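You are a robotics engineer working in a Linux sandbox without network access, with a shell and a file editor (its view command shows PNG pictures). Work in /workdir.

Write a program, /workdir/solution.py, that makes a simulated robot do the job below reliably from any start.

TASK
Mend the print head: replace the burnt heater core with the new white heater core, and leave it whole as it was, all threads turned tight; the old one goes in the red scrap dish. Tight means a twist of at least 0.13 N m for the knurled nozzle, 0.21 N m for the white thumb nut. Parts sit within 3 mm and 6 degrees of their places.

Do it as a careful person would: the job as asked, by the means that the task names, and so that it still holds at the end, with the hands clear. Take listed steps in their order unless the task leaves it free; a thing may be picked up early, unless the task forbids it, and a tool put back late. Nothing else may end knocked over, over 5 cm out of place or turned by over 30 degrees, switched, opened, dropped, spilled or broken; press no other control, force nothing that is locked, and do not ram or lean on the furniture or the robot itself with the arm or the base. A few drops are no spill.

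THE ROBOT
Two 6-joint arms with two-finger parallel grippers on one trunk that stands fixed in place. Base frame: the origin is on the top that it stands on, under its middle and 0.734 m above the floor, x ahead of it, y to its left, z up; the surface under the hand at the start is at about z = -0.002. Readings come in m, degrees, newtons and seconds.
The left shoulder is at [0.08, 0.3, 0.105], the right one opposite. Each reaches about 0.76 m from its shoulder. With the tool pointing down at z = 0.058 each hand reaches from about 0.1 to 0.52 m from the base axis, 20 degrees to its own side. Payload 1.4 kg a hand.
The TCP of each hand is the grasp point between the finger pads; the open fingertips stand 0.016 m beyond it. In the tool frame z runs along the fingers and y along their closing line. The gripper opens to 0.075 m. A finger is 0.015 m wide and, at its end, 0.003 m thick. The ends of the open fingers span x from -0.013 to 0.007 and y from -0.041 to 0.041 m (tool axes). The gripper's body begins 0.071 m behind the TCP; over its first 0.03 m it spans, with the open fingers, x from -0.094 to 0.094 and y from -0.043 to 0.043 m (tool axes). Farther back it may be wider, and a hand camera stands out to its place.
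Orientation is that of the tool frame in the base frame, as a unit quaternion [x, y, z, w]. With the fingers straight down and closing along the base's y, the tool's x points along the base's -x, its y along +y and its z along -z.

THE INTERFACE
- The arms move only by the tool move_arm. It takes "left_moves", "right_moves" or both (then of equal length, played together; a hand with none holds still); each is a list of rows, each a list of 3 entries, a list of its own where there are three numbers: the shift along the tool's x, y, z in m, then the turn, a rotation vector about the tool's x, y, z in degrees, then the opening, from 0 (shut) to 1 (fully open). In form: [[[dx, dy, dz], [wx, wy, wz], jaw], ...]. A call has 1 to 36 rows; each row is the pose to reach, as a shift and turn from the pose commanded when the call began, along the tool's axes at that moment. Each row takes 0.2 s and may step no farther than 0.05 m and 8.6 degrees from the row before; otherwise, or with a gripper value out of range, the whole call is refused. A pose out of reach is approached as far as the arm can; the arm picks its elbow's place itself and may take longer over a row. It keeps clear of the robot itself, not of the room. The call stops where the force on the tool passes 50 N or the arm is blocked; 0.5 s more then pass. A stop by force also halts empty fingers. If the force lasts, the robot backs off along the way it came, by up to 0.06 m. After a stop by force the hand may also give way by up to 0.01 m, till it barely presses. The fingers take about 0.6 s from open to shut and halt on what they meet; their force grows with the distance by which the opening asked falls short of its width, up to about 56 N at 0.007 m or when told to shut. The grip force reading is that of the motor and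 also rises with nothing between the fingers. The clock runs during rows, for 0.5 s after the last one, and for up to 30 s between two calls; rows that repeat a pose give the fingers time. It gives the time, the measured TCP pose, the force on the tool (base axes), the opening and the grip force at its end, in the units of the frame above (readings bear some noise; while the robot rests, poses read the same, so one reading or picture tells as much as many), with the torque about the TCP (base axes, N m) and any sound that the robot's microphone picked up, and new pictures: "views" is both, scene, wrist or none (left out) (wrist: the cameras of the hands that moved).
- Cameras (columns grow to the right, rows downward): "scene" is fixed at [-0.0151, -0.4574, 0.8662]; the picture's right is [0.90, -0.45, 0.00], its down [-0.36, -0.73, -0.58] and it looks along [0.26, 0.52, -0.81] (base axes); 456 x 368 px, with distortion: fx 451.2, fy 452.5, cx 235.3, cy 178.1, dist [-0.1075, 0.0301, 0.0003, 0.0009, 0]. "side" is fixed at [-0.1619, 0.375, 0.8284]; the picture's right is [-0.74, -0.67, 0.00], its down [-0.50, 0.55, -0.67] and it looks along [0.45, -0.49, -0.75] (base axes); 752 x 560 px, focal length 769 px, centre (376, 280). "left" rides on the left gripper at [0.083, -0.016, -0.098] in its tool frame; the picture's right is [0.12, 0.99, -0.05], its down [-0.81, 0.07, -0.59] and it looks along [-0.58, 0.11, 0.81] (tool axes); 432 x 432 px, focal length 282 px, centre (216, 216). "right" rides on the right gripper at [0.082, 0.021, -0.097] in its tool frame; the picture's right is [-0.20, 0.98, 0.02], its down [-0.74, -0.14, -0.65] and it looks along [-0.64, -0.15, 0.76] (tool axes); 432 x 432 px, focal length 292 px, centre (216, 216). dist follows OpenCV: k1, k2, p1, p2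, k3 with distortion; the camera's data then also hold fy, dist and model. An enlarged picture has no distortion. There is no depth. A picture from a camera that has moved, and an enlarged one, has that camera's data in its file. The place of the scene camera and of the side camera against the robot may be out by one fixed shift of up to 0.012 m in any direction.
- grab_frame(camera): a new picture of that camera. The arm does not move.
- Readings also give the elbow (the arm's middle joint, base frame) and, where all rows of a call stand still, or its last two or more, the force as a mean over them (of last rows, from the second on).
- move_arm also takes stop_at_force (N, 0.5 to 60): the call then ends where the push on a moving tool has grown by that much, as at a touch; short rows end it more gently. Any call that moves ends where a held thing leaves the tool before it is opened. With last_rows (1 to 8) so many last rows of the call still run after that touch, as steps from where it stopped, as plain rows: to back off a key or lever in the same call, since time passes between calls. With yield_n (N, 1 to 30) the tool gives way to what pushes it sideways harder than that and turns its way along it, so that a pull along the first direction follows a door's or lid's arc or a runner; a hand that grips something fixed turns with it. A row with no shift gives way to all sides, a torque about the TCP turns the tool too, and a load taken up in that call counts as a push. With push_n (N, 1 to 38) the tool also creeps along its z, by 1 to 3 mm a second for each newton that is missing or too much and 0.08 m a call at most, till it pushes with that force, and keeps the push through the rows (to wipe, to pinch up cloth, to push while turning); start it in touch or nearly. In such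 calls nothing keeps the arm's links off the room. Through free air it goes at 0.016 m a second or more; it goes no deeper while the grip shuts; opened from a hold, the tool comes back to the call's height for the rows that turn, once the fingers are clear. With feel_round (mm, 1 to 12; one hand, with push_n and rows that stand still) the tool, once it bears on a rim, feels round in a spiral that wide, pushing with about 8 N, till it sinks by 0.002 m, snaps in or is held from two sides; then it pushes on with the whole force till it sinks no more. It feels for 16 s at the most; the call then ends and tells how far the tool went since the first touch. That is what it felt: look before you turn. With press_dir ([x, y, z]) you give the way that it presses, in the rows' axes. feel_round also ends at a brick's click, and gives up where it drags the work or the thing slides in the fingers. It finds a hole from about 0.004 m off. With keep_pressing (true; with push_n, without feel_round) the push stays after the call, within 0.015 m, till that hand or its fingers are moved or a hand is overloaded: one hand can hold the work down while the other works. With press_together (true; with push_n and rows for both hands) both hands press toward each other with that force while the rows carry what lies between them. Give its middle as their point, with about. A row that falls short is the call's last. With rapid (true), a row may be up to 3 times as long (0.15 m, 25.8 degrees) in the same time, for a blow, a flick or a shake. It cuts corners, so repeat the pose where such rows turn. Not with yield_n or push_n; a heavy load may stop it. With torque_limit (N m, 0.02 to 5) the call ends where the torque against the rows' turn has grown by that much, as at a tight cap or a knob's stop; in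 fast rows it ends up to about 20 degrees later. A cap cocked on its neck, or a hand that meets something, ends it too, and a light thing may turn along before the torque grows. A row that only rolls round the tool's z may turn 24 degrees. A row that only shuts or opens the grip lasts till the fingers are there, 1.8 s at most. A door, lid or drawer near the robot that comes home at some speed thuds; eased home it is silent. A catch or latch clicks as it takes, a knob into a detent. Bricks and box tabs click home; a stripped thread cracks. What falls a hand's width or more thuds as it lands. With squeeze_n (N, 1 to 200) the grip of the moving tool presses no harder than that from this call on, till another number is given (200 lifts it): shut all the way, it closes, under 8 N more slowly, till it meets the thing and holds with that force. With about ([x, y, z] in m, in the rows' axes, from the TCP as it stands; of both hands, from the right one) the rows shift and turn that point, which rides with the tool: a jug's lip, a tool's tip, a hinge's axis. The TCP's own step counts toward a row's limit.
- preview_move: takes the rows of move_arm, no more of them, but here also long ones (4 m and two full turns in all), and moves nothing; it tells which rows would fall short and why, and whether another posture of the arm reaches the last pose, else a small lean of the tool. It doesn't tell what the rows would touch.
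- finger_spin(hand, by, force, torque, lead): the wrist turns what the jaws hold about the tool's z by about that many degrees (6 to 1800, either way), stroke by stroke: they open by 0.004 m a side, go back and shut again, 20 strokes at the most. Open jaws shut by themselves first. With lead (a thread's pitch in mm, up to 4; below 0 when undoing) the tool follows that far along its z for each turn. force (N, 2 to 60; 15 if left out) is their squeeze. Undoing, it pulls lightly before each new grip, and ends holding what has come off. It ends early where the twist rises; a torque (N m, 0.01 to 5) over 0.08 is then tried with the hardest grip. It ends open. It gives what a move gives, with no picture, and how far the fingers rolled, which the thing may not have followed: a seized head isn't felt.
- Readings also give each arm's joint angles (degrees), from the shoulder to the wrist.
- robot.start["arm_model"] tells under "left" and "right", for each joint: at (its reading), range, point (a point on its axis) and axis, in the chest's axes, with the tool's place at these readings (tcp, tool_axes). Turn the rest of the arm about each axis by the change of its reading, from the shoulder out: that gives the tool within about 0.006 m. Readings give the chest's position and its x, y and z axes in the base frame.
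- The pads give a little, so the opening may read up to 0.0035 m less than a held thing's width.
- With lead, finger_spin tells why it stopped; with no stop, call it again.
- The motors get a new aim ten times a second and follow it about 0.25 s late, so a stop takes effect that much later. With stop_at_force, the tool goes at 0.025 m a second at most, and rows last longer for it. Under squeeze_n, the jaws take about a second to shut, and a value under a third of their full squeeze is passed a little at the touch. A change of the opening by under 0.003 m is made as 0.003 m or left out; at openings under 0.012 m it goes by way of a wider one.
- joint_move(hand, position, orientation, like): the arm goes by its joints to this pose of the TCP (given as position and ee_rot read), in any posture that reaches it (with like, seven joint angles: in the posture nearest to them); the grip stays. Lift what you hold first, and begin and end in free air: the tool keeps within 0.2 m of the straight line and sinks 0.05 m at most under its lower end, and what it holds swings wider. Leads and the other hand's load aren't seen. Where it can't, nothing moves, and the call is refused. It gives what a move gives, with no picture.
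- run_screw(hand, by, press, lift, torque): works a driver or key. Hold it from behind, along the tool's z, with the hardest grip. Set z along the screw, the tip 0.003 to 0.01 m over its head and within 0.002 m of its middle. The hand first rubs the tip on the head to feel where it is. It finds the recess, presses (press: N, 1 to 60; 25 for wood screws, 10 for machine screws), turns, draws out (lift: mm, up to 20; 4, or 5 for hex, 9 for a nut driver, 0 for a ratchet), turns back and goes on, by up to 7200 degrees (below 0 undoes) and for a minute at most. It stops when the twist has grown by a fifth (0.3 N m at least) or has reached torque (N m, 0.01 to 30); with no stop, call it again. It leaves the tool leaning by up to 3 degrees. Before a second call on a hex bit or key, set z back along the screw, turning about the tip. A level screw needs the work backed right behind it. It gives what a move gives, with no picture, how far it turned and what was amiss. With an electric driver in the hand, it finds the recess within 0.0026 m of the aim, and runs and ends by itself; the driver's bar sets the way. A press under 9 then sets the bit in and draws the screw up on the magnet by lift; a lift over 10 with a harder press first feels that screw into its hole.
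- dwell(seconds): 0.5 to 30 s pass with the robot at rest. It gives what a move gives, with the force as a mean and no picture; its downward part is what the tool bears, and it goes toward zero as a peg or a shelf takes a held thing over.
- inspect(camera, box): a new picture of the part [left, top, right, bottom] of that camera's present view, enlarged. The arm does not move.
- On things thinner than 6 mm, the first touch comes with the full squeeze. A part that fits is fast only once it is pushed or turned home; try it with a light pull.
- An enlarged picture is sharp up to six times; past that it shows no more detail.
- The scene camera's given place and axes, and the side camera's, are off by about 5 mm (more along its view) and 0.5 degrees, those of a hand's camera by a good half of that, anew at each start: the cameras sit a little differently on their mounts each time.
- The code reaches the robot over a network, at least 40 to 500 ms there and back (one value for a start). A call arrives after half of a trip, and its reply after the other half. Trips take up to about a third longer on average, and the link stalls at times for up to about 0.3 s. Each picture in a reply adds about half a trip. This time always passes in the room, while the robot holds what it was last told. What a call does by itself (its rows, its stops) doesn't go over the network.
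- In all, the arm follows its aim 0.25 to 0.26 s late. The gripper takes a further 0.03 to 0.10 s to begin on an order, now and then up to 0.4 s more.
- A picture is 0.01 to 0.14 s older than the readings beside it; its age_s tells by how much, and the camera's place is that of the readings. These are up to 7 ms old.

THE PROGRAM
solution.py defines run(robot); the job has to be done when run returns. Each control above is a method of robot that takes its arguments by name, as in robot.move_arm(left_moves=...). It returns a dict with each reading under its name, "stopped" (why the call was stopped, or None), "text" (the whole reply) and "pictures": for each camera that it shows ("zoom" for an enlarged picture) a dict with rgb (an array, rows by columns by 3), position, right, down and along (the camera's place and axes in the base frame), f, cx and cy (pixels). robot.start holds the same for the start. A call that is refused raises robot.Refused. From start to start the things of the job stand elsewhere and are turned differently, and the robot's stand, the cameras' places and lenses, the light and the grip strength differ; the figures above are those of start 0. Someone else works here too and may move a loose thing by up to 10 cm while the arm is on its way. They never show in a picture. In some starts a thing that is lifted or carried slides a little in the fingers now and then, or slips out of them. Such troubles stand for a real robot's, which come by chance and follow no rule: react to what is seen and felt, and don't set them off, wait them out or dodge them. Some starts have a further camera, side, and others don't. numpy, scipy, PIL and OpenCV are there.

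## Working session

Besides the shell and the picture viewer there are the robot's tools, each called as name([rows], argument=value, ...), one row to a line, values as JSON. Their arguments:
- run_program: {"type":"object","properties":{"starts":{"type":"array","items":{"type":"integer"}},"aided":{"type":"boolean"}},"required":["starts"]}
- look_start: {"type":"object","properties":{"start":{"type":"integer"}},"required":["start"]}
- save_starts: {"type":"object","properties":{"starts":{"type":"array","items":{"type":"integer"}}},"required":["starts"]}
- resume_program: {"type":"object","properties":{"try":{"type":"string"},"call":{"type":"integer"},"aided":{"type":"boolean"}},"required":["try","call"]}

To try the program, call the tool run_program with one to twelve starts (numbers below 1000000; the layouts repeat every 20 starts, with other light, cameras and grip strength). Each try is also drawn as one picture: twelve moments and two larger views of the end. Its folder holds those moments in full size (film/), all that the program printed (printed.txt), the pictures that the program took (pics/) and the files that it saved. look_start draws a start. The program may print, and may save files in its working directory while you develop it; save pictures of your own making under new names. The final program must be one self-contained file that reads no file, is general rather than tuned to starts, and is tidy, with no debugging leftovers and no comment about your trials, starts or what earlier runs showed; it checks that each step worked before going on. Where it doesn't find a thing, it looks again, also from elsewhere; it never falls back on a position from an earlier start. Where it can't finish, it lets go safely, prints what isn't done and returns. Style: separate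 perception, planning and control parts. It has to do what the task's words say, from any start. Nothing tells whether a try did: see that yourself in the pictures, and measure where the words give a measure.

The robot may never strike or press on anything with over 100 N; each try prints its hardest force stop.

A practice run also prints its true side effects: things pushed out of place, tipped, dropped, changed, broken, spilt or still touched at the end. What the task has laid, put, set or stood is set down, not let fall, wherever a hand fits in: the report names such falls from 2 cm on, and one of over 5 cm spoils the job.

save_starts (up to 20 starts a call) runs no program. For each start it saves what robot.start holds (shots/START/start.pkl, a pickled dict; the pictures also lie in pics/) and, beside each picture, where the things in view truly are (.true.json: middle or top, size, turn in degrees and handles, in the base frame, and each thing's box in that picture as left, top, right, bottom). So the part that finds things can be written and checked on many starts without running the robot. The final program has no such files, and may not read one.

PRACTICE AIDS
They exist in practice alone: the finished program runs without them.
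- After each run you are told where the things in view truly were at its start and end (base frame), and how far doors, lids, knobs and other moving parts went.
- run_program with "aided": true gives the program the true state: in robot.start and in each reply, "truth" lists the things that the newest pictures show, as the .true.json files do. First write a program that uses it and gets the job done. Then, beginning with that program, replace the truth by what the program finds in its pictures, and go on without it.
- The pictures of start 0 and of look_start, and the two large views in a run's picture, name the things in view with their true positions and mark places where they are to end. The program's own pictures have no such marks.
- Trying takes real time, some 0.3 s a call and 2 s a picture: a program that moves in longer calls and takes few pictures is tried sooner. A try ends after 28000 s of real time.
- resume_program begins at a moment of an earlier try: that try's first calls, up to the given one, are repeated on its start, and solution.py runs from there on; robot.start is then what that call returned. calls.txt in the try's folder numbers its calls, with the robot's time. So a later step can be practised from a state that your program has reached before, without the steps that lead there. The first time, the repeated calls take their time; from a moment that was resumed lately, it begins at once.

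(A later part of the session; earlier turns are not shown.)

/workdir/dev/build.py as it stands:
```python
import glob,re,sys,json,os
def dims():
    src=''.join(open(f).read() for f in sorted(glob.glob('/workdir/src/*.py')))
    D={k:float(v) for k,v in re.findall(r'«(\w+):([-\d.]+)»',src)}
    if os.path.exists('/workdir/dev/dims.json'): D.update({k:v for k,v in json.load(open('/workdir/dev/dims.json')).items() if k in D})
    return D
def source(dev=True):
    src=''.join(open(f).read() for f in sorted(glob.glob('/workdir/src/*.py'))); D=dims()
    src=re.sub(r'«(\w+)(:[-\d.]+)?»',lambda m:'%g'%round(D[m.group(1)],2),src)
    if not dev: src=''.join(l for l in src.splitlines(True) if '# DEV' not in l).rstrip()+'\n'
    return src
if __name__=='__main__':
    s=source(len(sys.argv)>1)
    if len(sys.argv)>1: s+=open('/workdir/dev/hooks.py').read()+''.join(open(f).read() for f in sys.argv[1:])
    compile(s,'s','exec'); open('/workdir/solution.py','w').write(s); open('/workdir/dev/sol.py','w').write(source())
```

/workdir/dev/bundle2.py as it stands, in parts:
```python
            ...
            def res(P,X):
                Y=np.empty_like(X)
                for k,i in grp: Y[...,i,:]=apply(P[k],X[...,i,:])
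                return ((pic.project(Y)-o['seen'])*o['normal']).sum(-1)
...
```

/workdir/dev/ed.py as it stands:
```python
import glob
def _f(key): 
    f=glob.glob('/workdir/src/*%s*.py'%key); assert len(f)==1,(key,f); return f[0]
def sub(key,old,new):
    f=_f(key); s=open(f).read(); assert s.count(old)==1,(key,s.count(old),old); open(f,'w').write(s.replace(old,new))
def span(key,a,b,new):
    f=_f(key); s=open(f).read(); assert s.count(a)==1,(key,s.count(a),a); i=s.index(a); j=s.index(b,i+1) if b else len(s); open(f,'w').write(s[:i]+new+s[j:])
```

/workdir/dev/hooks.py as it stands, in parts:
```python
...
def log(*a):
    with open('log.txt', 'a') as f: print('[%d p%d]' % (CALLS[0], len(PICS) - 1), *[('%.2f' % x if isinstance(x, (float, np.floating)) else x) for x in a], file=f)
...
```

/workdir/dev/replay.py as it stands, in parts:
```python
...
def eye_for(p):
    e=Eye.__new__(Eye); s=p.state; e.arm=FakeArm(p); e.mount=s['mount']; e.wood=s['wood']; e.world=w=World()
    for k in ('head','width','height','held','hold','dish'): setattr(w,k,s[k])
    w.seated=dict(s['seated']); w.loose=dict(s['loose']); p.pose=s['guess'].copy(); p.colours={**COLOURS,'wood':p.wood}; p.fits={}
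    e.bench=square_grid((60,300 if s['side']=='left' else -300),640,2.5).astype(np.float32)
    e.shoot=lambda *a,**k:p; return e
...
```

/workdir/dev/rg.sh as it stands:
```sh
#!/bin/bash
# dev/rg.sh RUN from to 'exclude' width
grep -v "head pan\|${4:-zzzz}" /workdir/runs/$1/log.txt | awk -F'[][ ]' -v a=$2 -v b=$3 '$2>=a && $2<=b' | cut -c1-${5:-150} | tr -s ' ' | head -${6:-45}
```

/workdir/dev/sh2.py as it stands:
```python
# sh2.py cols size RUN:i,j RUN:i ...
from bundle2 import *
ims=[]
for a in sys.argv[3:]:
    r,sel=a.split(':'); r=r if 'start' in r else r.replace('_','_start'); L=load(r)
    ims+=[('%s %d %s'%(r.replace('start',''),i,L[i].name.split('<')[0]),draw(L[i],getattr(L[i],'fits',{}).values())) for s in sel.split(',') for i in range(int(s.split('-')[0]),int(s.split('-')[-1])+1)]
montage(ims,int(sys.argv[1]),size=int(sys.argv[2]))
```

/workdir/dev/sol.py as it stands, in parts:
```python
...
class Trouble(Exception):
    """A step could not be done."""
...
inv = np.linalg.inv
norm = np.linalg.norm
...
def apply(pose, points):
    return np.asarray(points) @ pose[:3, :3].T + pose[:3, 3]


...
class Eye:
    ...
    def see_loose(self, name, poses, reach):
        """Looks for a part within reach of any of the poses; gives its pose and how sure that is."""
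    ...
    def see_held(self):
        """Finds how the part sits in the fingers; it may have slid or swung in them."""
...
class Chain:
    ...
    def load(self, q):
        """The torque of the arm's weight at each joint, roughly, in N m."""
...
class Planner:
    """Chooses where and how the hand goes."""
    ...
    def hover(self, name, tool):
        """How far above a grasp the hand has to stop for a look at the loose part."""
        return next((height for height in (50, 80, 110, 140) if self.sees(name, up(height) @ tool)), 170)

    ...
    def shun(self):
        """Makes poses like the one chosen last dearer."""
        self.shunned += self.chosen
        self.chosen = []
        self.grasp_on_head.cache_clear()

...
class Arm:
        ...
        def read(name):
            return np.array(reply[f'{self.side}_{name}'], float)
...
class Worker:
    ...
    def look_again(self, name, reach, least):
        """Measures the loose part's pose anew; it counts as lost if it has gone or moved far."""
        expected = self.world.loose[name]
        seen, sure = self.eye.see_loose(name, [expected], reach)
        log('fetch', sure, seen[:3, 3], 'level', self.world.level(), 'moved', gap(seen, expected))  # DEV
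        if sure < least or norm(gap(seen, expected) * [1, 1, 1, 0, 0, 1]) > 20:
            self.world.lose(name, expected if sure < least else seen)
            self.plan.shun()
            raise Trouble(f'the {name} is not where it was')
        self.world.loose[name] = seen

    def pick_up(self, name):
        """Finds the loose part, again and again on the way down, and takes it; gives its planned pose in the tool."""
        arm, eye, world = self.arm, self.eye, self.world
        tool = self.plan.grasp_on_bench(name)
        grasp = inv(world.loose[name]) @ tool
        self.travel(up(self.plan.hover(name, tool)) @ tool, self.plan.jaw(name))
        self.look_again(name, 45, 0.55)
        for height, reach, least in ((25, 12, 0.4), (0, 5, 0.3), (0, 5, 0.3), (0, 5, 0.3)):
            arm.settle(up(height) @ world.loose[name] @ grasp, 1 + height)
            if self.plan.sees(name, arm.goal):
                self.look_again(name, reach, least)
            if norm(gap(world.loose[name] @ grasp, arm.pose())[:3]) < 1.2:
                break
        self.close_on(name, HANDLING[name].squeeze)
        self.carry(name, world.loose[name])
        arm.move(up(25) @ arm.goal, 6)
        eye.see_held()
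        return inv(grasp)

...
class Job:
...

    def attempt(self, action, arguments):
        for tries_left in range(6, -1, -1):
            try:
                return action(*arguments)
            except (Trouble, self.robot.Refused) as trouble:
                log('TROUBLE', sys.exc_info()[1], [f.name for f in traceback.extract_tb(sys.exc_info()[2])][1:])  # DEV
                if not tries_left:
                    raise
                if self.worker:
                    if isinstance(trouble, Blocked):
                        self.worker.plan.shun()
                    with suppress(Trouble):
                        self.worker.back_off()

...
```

```bash
cd /workdir/dev && cat > _e.py <<'E'
from ed import *
sub('60_',"""            self.plan.shun()
""","")
sub('70_',"""    def attempt(self, action, arguments):
""",'''    def attempt(self, action, arguments):
        """Tries a step several times, in another way if the hand was blocked or a trouble comes again."""
        met = set()
''')
sub('70_',"""                    if isinstance(trouble, Blocked):
                        self.worker.plan.shun()
""","""                    if isinstance(trouble, Blocked) or str(trouble) in met:
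                        self.worker.plan.shun()
                    met.add(str(trouble))
""")
E
python3 _e.py; cd ..; dev/rg.sh 030_start310 440 466 'route' 170 50; echo; dev/rg.sh 030_start313 418 460 'route' 170 60; cd dev; python3 sh2.py 4 380 030_310:122,123,124,125 030_313:119,121,123,125
```

```text
[442 p122] fit nut 0.00 0.37 [0. 0. 0. 0. 0. 0.] 0
[442 p122] fetch 0.00 [277.17 440.43 -2.31] level -0.56 miss [ 0.55 0.64 0.19 0.16 -0.1 -0.19]
[442 p122] TROUBLE the nut is not where it was ['install', 'fetch', 'pick_up']
[448 p123] peaks [10.33 5.58 4.07 3.91]
[448 p123] guess [275. 440.]
[449 p124] fit nut 0.51 0.36 [ 0.1 -1.25 -0. -0. 0. -3.83] 90
[449 p124] fit nut 0.60 0.46 [-0.05 -1.12 -0.08 -0. 0. 2.62] 50
[449 p124] fit nut 0.66 0.64 [ 0.6 -0.01 -0.04 0. -0. 0. ] 180
[449 p124] fit nut 0.92 0.75 [ 0.14 -0.4 -0.12 0. 0. -0. ] 0
[449 p124] best cost 2.67 lean 0.00 q [-32.88 10.92 118.1 52.32 91. 3.62]
[451 p125] fit nut 0.90 0.61 [-1.06 1.62 -0.42 -0. 0. -0. ] 0
[451 p125] fetch 0.74 [329.5 428.24 -1.08] level -0.56 miss [ 53.31 -11.3 -52.35 -0.02 0.14 -0.12]
[451 p125] TROUBLE the nut is not where it was ['install', 'fetch', 'pick_up']
[457 p126] peaks [9.54 4.16 3.73 2.98]
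[457 p126] guess [360. 422.5]
[458 p127] fit nut 0.48 0.37 [ 0.12 -1.17 0.27 -0. 0. -3.16] 90
[458 p127] fit nut 0.72 0.69 [ 0.16 0.32 -0.06 -0. 0. -0.89] 50
[458 p127] fit nut 0.63 0.61 [ 0.85 0.12 0.02 -0. -0. 0. ] 180
[458 p127] fit nut 0.96 0.71 [ 0.02 -0.2 -0.14 -0. 0. -0. ] 0
[458 p127] best cost 10.16 lean 0.00 q [-23.77 24.27 100.29 56.81 90.98 16.87]
[460 p128] fit nut 0.94 0.67 [-0.03 -0.84 -0.59 -0. 0. 0. ] 0
[460 p128] fetch 0.79 [361.28 421.99 -1.27] level -0.56 miss [ 0.86 0.19 -52.52 -0.01 0.38 -0.01]
[462 p129] fit nut 0.91 0.69 [-0.03 0.03 0.12 0. 0. -0. ] 0
[462 p129] fetch 0.79 [361.34 422.92 -1.16] level -0.56 miss [ -0.19 0.87 -25.22 -0.22 -0.04 -0.01]
[464 p130] fit nut 0.98 0.47 [ 0.61 0.34 -0.06 0. 0. -0. ] 0
[464 p130] fetch 0.68 [361.95 423.26 -1.22] level -0.56 miss [ 0.52 0.2 -0.3 0.02 -0.05 -0.01]

[422 p118] head 0.90 [-0.25 -0.34 -0.18 -0.03 0.03 0.05 0. ]
[423 p119] fit cover 0.95 0.88 [-0.02 0.01 0.01 -0.01 -0.01 -0. ] 0
[423 p119] hover [-0.57 0.45 -0.09 0.32 -0.03 0.14] bias [ 0.29 -0.47 0.48 0.24 0.07 0.08]
[429 p120] head 0.93 [ 0.27 0.79 0.09 -0.04 -0.05 -0.06 0. ]
[430 p121] fit cover 0.96 0.88 [-0.01 -0.02 -0.01 0.02 -0.06 -0. ] 0
[430 p121] hover [-0.51 -1.67 -0.36 0.12 0.17 -0.12] bias [ 0.07 -1.32 0.41 0.29 0.11 0.14]
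[433 p121] slide 27.55 [-0.2 0.99 26.08 0.3 0.03 -0.12] [-2.8 0.9 -2. ]
[434 p121] slide 22.12 [ 0.61 0.09 21.96 0.23 -0.06 -0.12] [ 0.7 -0.5 0.5]
[435 p121] slide 16.70 [ 1.01 -0.31 17.25 0.16 -0.15 -0.05] [-1.3 -0.2 1. ]
[436 p121] slide 11.27 [-0.36 -0.12 12.46 0.16 -0.15 -0.05] [ 1.4 -0.2 1.9]
[437 p121] slide 5.85 [-0.27 -0.11 12.14 0.09 -0.24 -0.12] [ 1.9 -0.5 5.8]
[438 p121] slide 5.85 [-0.12 0.3 12.08 -0.17 -0.75 0.2 ] [ 1.2 -1.9 7.4]
[439 p121] slide 5.85 [-0.19 0.2 12.09 0.15 -0.72 0.04] [ 0.8 -1.4 6.3]
[440 p121] slide 5.85 [-0.21 0.21 11.86 0.11 -0.96 0.19] [ 0.9 -0.8 7.3]
[440 p121] TROUBLE the cover does not go on ['install', 'put_on', 'slide_on']
[443 p121] best cost 11.81 lean 0.12 q [ 54.46 -4.78 135.28 48.47 89.98 -40.89]
[445 p122] spot 0.72 1.00
[449 p122] set down cover [-0.18 0.37 0.04 -0.12 -0.29 -0.11]
[452 p122] best cost 1.35 lean 0.00 q [ 54.34 -4.95 135.26 48.53 89.96 -40.32]
[454 p123] fit cover 1.00 0.96 [-0.21 -1.28 -0.67 -0. -0. 0. ] 0
[454 p123] fetch 0.98 [191.84 161.29 -8.29] level -8.01 miss [ -1.5 2.08 -52.21 0.03 0.27 0.14]
[456 p124] fit cover 0.97 0.97 [ 0.08 -0.07 0.3 -0. -0. -0. ] 0
[456 p124] fetch 0.97 [191.92 161.23 -7.99] level -8.01 miss [ 0.13 -0.94 -24.9 -0.19 0.06 0.14]
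[458 p125] fit cover 0.97 0.97 [-0.03 -0.53 0.31 -0. 0. -0. ] 0
[458 p125] fetch 0.97 [191.88 160.7 -7.68] level -8.01 miss [ 0.56 -0.48 -0.06 -0.32 -0.07 0.14]
```

View /workdir/pics/a.png

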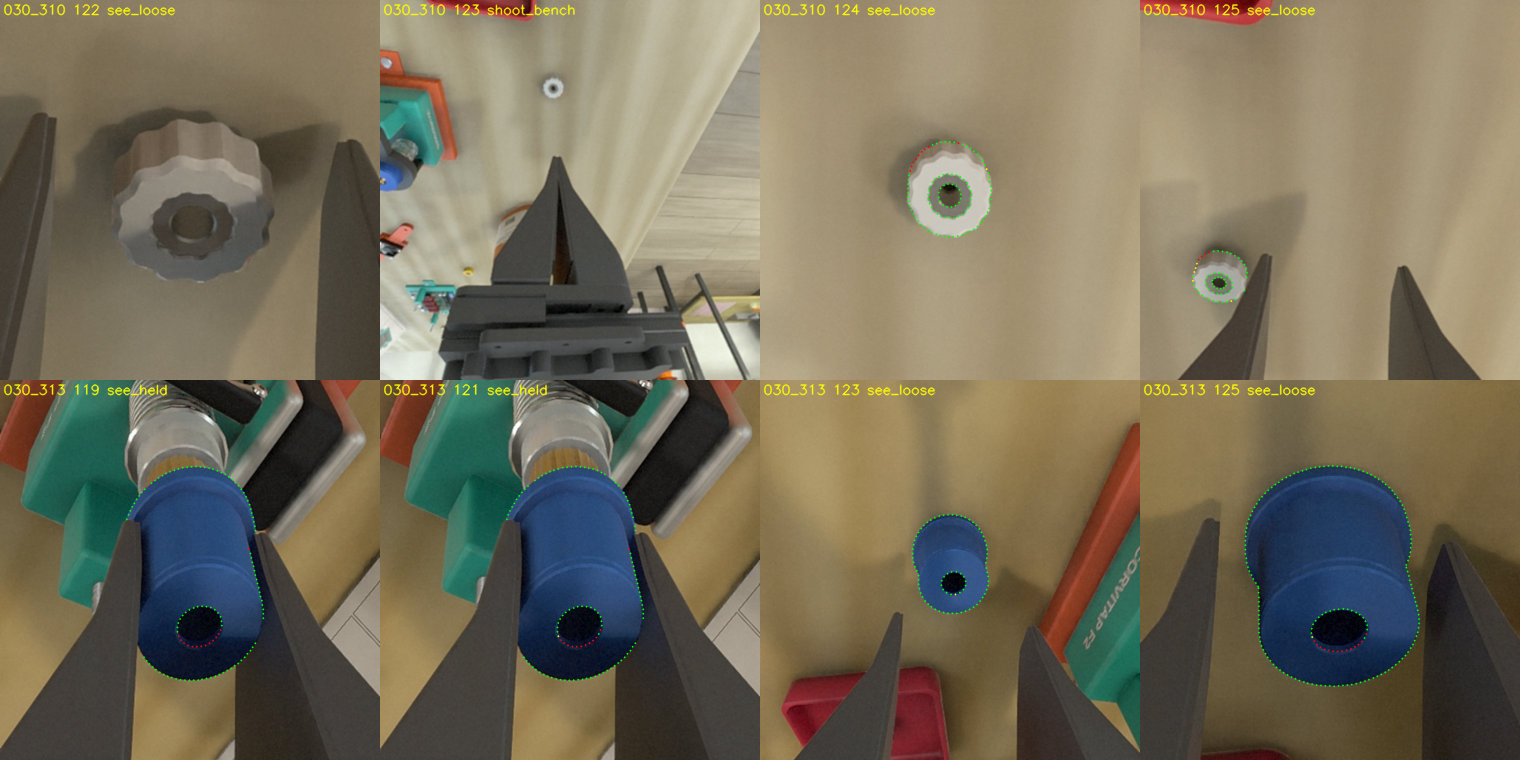

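```bash
cd /workdir/dev && cat replay.py; cat > t25.py <<'E'
import glob,re,pickle,numpy as np
for d in sorted(glob.glob('/workdir/runs/02[89]_*')+glob.glob('/workdir/runs/03*')):
    L=open(d+'/log.txt',errors='ignore').read().split('\n'); M={m['call']:m for m in pickle.load(open(d+'/moves.pkl','rb'))}
    step='';out=[];nut=[]
    for l in L:
        if 'STEP' in l: step=l
        if 'fit the cover' in step and '] slide' in l:
            c=int(l[1:].split()[0]); g=[float(v) for v in re.findall(r'-?\d+\.\d*',l)]
            if c in M: out.append((g[0],g[3],M[c]['o'],g[9]))
        if '] fit nut' in l and l.endswith(' 0'):
            a=l.split(); nut.append(np.sqrt(float(a[4])*max(0,float(a[5]))))
    print(d.split('/')[-1].replace('start',''),'o %.1f'%out[0][2] if out else '',' '.join('%.0f'%o[1] for o in out),'| o %.1f'%out[-1][2] if out else '','nut',np.sort(nut)[:4].round(2))
E
python3 t25.py
```

```text
# replays Eye methods on logged pictures
from bundle2 import *
np.set_printoptions(precision=2,suppress=True,linewidth=200)
class FakeArm:
    def __init__(s,p): s.opening=p.opening; s.tool=p.state['guess']@inv(p.state['mount']); s.side=p.state['side']
    def pose(s): return s.tool
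    def correct(s,t): s.tool=t
def eye_for(p):
    e=Eye.__new__(Eye); s=p.state; e.arm=FakeArm(p); e.mount=s['mount']; e.wood=s['wood']; e.world=w=World()
    for k in ('head','width','height','held','hold','dish'): setattr(w,k,s[k])
    w.seated=dict(s['seated']); w.loose=dict(s['loose']); p.pose=s['guess'].copy(); p.colours={**COLOURS,'wood':p.wood}; p.fits={}
    e.bench=square_grid((60,300 if s['side']=='left' else -300),640,2.5).astype(np.float32)
    e.shoot=lambda *a,**k:p; return e
def talk(): sol.log=lambda *a:print(*[('%.2f'%x if isinstance(x,(float,np.floating)) else x) for x in a])
028_100 o 26.8 24 19 12 6 1 1 | o 27.0 nut [0.73 0.77 0.79 0.87]
028_101 o 25.0 23 19 13 7 3 1 | o 25.2 nut [0.57 0.58 0.58 0.59]
028_106 o 24.0 22 19 13 10 6 3 1 | o 24.2 nut [0.72 0.73 0.79 0.79]
028_110 o 23.8 24 19 12 7 2 2 | o 24.2 nut [0.61 0.66 0.72 0.76]
028_111 o 19.7 27 19 14 8 4 0 | o 25.2 nut [0.74 0.74 0.77 0.78]
028_112 o 23.2 21 18 12 7 1 0 | o 23.6 nut [0.66 0.66 0.7  0.72]
028_113 o 25.4 24 17 12 8 2 1 | o 25.6 nut [0.66 0.67 0.68 0.8 ]
028_114 o 25.2 27 23 16 12 7 2 0 | o 25.5 nut [0.6  0.62 0.63 0.64]
028_115 o 23.4 23 18 13 9 2 1 | o 24.1 nut [0.6  0.79 0.85 0.87]
028_116 o 26.3 26 22 16 11 5 1 1 | o 26.5 nut [0.68 0.69 0.71 0.72]
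028_117 o 25.7 26 20 16 9 5 2 2 | o 25.9 nut [0.72 0.72 0.74 0.75]
028_118 o 24.6 24 19 14 8 3 1 | o 24.8 nut [0.6  0.62 0.63 0.76]
029_200 o 26.4 24 18 12 7 1 0 | o 26.8 nut [0.37 0.57 0.58 0.6 ]
029_201    nut [0.93 0.93 0.93 0.93]
029_202 o 25.2 27 22 17 12 7 1 1 | o 25.7 nut [0.78 0.78 0.8  0.81]
029_203    nut [0.79 0.89 0.91 0.93]
029_204 o 26.0 24 18 13 8 3 0 | o 27.4 nut [0.23 0.26 0.32 0.32]
029_205    nut [0.75 0.89 0.89 0.91]
029_207    nut [0.78 0.91 0.92 0.92]
029_208    nut [0.75 0.93 0.93 0.93]
030_300 o 26.7 24 17 11 6 1 0 | o 26.9 nut [0.7  0.71 0.73 0.74]
030_302 o 24.9 27 22 17 12 8 2 1 | o 25.5 nut [0.8  0.81 0.87 0.87]
030_303 o 23.8 23 18 12 7 3 1 | o 23.8 nut [0.35 0.65 0.71 0.71]
030_304 o 26.9 23 19 14 10 2 0 | o 27.4 nut [0.66 0.67 0.69 0.7 ]
030_305 o 24.0 23 17 13 8 2 1 | o 24.3 nut [0.62 0.63 0.67 0.75]
030_307 o 23.4 22 18 12 7 3 0 | o 23.4 nut [0.72 0.81 0.84 0.85]
030_308 o 23.8 26 20 14 8 3 0 | o 24.1 nut [0.75 0.76 0.77 0.82]
030_309 o 25.5 27 20 13 8 1 0 | o 25.6 nut [0.61 0.71 0.73 0.77]
030_310 o 24.0 21 17 11 7 0 0 | o 24.0 nut [0.   0.68 0.71 0.74]
030_313 o 26.9 26 22 17 12 12 12 12 12 27 23 19 14 8 3 0 | o 27.4 nut [0.75 0.75 0.78 0.8 ]
030_317    nut [0.84 0.84 0.84 0.84]
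030_319 o 21.3 31 24 20 13 7 1 1 | o 28.3 nut [0.41 0.63 0.65 0.65]
```

```bash
cd /workdir/dev && cat > t25.py <<'E'
import glob,re,pickle,numpy as np
n=0
for d in sorted(glob.glob('/workdir/runs/02[5-9]_*')+glob.glob('/workdir/runs/03*')):
    L=open(d+'/log.txt',errors='ignore').read().split('\n')
    step='';out={}
    for l in L:
        if 'STEP' in l: step=l.split('STEP')[1]
        if '] slide' in l:
            g=[float(v) for v in re.findall(r'-?\d+\.\d*(?:e[-+]\d+)?',l)]; out.setdefault(step,[]).append((g[0],g[3]))
    for k,o in out.items():
        n+=1
        if any(a[0]==b[0] for a,b in zip(o,o[1:])): print(d.split('/')[-1],k,' '.join('%.0f:%.1f'%x for x in o))
print(n)
E
python3 t25.py; cat > t26.py <<'E'
from replay import *
import copy
for r,i in (('030_start310',122),('030_start303',None),('030_start319',None),('029_start200',None)):
    P=load(r)
    for k,p in enumerate(P):
        s=p.state
        if 'duct' in s['seated'] and 'new core' in s['seated'] and ('see_loose<pick_up' in p.name or 'see_held' in p.name):
            out=[]
            for shade in (190,0):
                e=eye_for(p); e.SHADE=shade; res=[]
                sol.log=lambda *a: res.append('%.2f/%.2f %s'%(a[2],a[3],a[4][:3].round(1)))
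                try:
                    if 'see_held' in p.name: e.see_held()
                    else: e.see_loose('nut',[s['loose']['nut']],5 if norm(apply(inv(p.pose),s['loose']['nut'][:3,3]))<150 else 12)
                except Trouble: res.append('T')
                out.append(res[0]+(' T' if res[-1]=='T' else ''))
            print(r[-3:],k,p.name[:18],*out,sep=' | ')
E
python3 t26.py
```

```text
025_start19  fit the nut 7:9.4 4:8.5 4:4.9 0:4.8
028_start106  fit the cover 23:22.4 17:18.9 12:13.4 6:10.1 6:5.7 1:2.6 -5:0.8
028_start110  fit the new core 13:14.0 8:10.9 4:6.8 -0:3.2 -0:0.8 -5:0.5
028_start110  fit the nut 5:7.6 3:7.4 3:3.6 0:3.6
028_start113  fit the nut 5:8.4 3:8.1 3:5.2 0:5.1
028_start118  fit the nut 5:7.8 3:7.7 3:4.8 0:4.8
029_start202  fit the nozzle 3:7.5 3:7.2 3:3.9 1:3.9 -2:3.9
029_start202  fit the nut 6:7.9 3:7.7 3:7.6 3:7.5 3:7.2 0:7.2
029_start204  fit the nut 5:7.5 3:7.4 3:4.7 0:4.6
030_start302  fit the nut 6:7.4 3:7.4 3:7.2 0:7.2
030_start307  fit the new core 13:14.6 8:14.4 8:6.9 4:6.4 -1:1.2 -5:-0.6
030_start313  fit the cover 28:26.1 22:22.0 17:17.2 11:12.5 6:12.1 6:12.1 6:12.1 6:11.9 28:27.1 22:22.8 17:19.0 11:13.5 6:8.2 0:2.9 -5:0.4
193
310 | 120 | see_loose<pick_up< | 0.95/0.71 [-0.4 -0.5 -0.2] | 0.95/0.71 [-0.4 -0.5 -0.2]
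310 | 121 | see_loose<pick_up< | 0.99/0.74 [ 0.2  0.  -0.4] | 0.95/0.69 [ 0.3  0.1 -0.6]
310 | 122 | see_loose<pick_up< | 0.96/0.52 [ 0.3  0.2 -0.3] | 0.46/0.46 [ 0.6  0.5 -1. ]
310 | 125 | see_loose<pick_up< | 0.00/0.05 [0. 0. 0.] | 0.00/0.05 [0. 0. 0.]
310 | 128 | see_loose<pick_up< | 0.94/0.67 [-0.  -0.8 -0.6] | 0.94/0.67 [-0.  -0.8 -0.6]
310 | 129 | see_loose<pick_up< | 0.91/0.69 [-0.   0.   0.1] | 0.97/0.64 [-0.  -0.1 -0. ]
310 | 130 | see_loose<pick_up< | 0.57/0.52 [ 0.4  0.5 -0.7] | 0.54/0.43 [ 0.5  0.6 -1. ]
310 | 131 | see_held<pick_up<f | 0.66/0.76 [-0.3 -0.   0. ] | 0.23/0.48 [-0.4 -0.1  0.1] T
310 | 133 | see_held<put_on<in | 0.76/0.80 [-0.  -0.1  0. ] | 0.47/0.62 [ 0.  -0.1 -0. ]
310 | 135 | see_held<put_on<in | 0.86/0.79 [-0. -0.  0.] | 0.50/0.61 [-0.1 -0.  -0.1]
303 | 125 | see_loose<pick_up< | 0.97/0.72 [ 0.6  0.1 -0.6] | 0.97/0.72 [ 0.6  0.1 -0.6]
303 | 126 | see_loose<pick_up< | 0.91/0.67 [-0.1  0.4 -0.6] | 0.90/0.67 [ 0.  -0.  -0.2]
303 | 127 | see_loose<pick_up< | 0.26/0.48 [ 0.6  0.7 -0.1] | 0.41/0.39 [ 0.   1.3 -0.7]
303 | 128 | see_held<pick_up<f | 0.69/0.78 [-0.1 -0.   0.1] | 0.14/0.31 [-0.1 -0.1 -0.1] T
303 | 130 | see_held<put_on<in | 0.71/0.59 [ 0.2 -0.   0.1] | 0.47/0.38 [-0.3  0.  -0.1]
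303 | 132 | see_held<put_on<in | 0.83/0.61 [-0.1  0.  -0. ] | 0.56/0.42 [-0.4  0.2  0.2]
319 | 124 | see_loose<pick_up< | 0.93/0.58 [ 0.2 -0.3  0.1] | 0.93/0.58 [ 0.2 -0.3  0.1]
319 | 125 | see_loose<pick_up< | 0.71/0.62 [-0.4 -0.2  0.5] | 0.75/0.45 [-0.2 -0.3  0.1]
319 | 126 | see_loose<pick_up< | 0.32/0.52 [ 0.  -0.2 -0.1] | 0.48/0.26 [ 0.2 -0.6 -0.2]
319 | 127 | see_held<pick_up<f | 0.66/0.80 [ 0.1 -0.  -0. ] | 0.28/0.22 [0.2 0.  0. ] T
319 | 129 | see_held<put_on<in | 0.68/0.65 [ 0.   0.  -0.2] | 0.48/0.45 [ 0. -0.  0.]
319 | 131 | see_held<put_on<in | 0.70/0.61 [-0. -0.  0.] | 0.52/0.43 [ 0.  -0.1  0. ]
319 | 133 | see_held<put_on<in | 0.67/0.63 [-0.1  0.   0. ] | 0.49/0.43 [ 0.1 -0.   0.1]
319 | 135 | see_held<put_on<in | 0.70/0.63 [ 0. -0.  0.] | 0.55/0.44 [0.1 0.  0. ]
200 | 152 | see_loose<pick_up< | 0.67/0.72 [ 0.2 -0.1 -0.3] | 0.59/0.64 [ 0.2 -0.2 -0.3]
200 | 153 | see_loose<pick_up< | 0.65/0.69 [ 0.  -0.2  0.1] | 0.60/0.53 [-0.   0.1 -0.3]
200 | 154 | see_loose<pick_up< | 0.36/0.39 [-0.1  0.2 -0.4] | 0.30/0.20 [0.2 0.1 0.3]
200 | 155 | see_held<pick_up<p | 0.48/0.68 [-0.1  0.   0. ] | 0.11/0.16 [ 0.7 -0.1  0. ] T
200 | 157 | see_held<put_on<in | 0.68/0.74 [-0.2 -0.  -0.1] | 0.25/0.46 [0.1 0.1 0.2] T
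200 | 159 | see_held<put_on<in | 0.83/0.71 [0.3 0.  0.1] | 0.27/0.47 [0.3 0.1 0.3] T
200 | 161 | see_held<put_on<in | 0.73/0.72 [-0.  0. -0.] | 0.26/0.44 [0.  0.1 0.2] T
```

```bash
cd /workdir/dev && cat > _e.py <<'E'
from ed import *
sub('60_',"""            raise Trouble(f'the {name} is not where it was')
        self.world.loose[name] = seen
""","""            raise Trouble(f'the {name} is not where it was')
        if sure > 0.4:
            self.world.loose[name] = seen
""")
sub('60_',"((25, 12, 0.4), (0, 5, 0.3), (0, 5, 0.3), (0, 5, 0.3))","((25, 12, 0.4), (0, 5, 0), (0, 5, 0), (0, 5, 0))")
E
python3 _e.py; cd ..; python3 dev/build.py dev/full.py && python3 dev/check.py
```

```text
undefined self in top
long lines [] lines 1855
```

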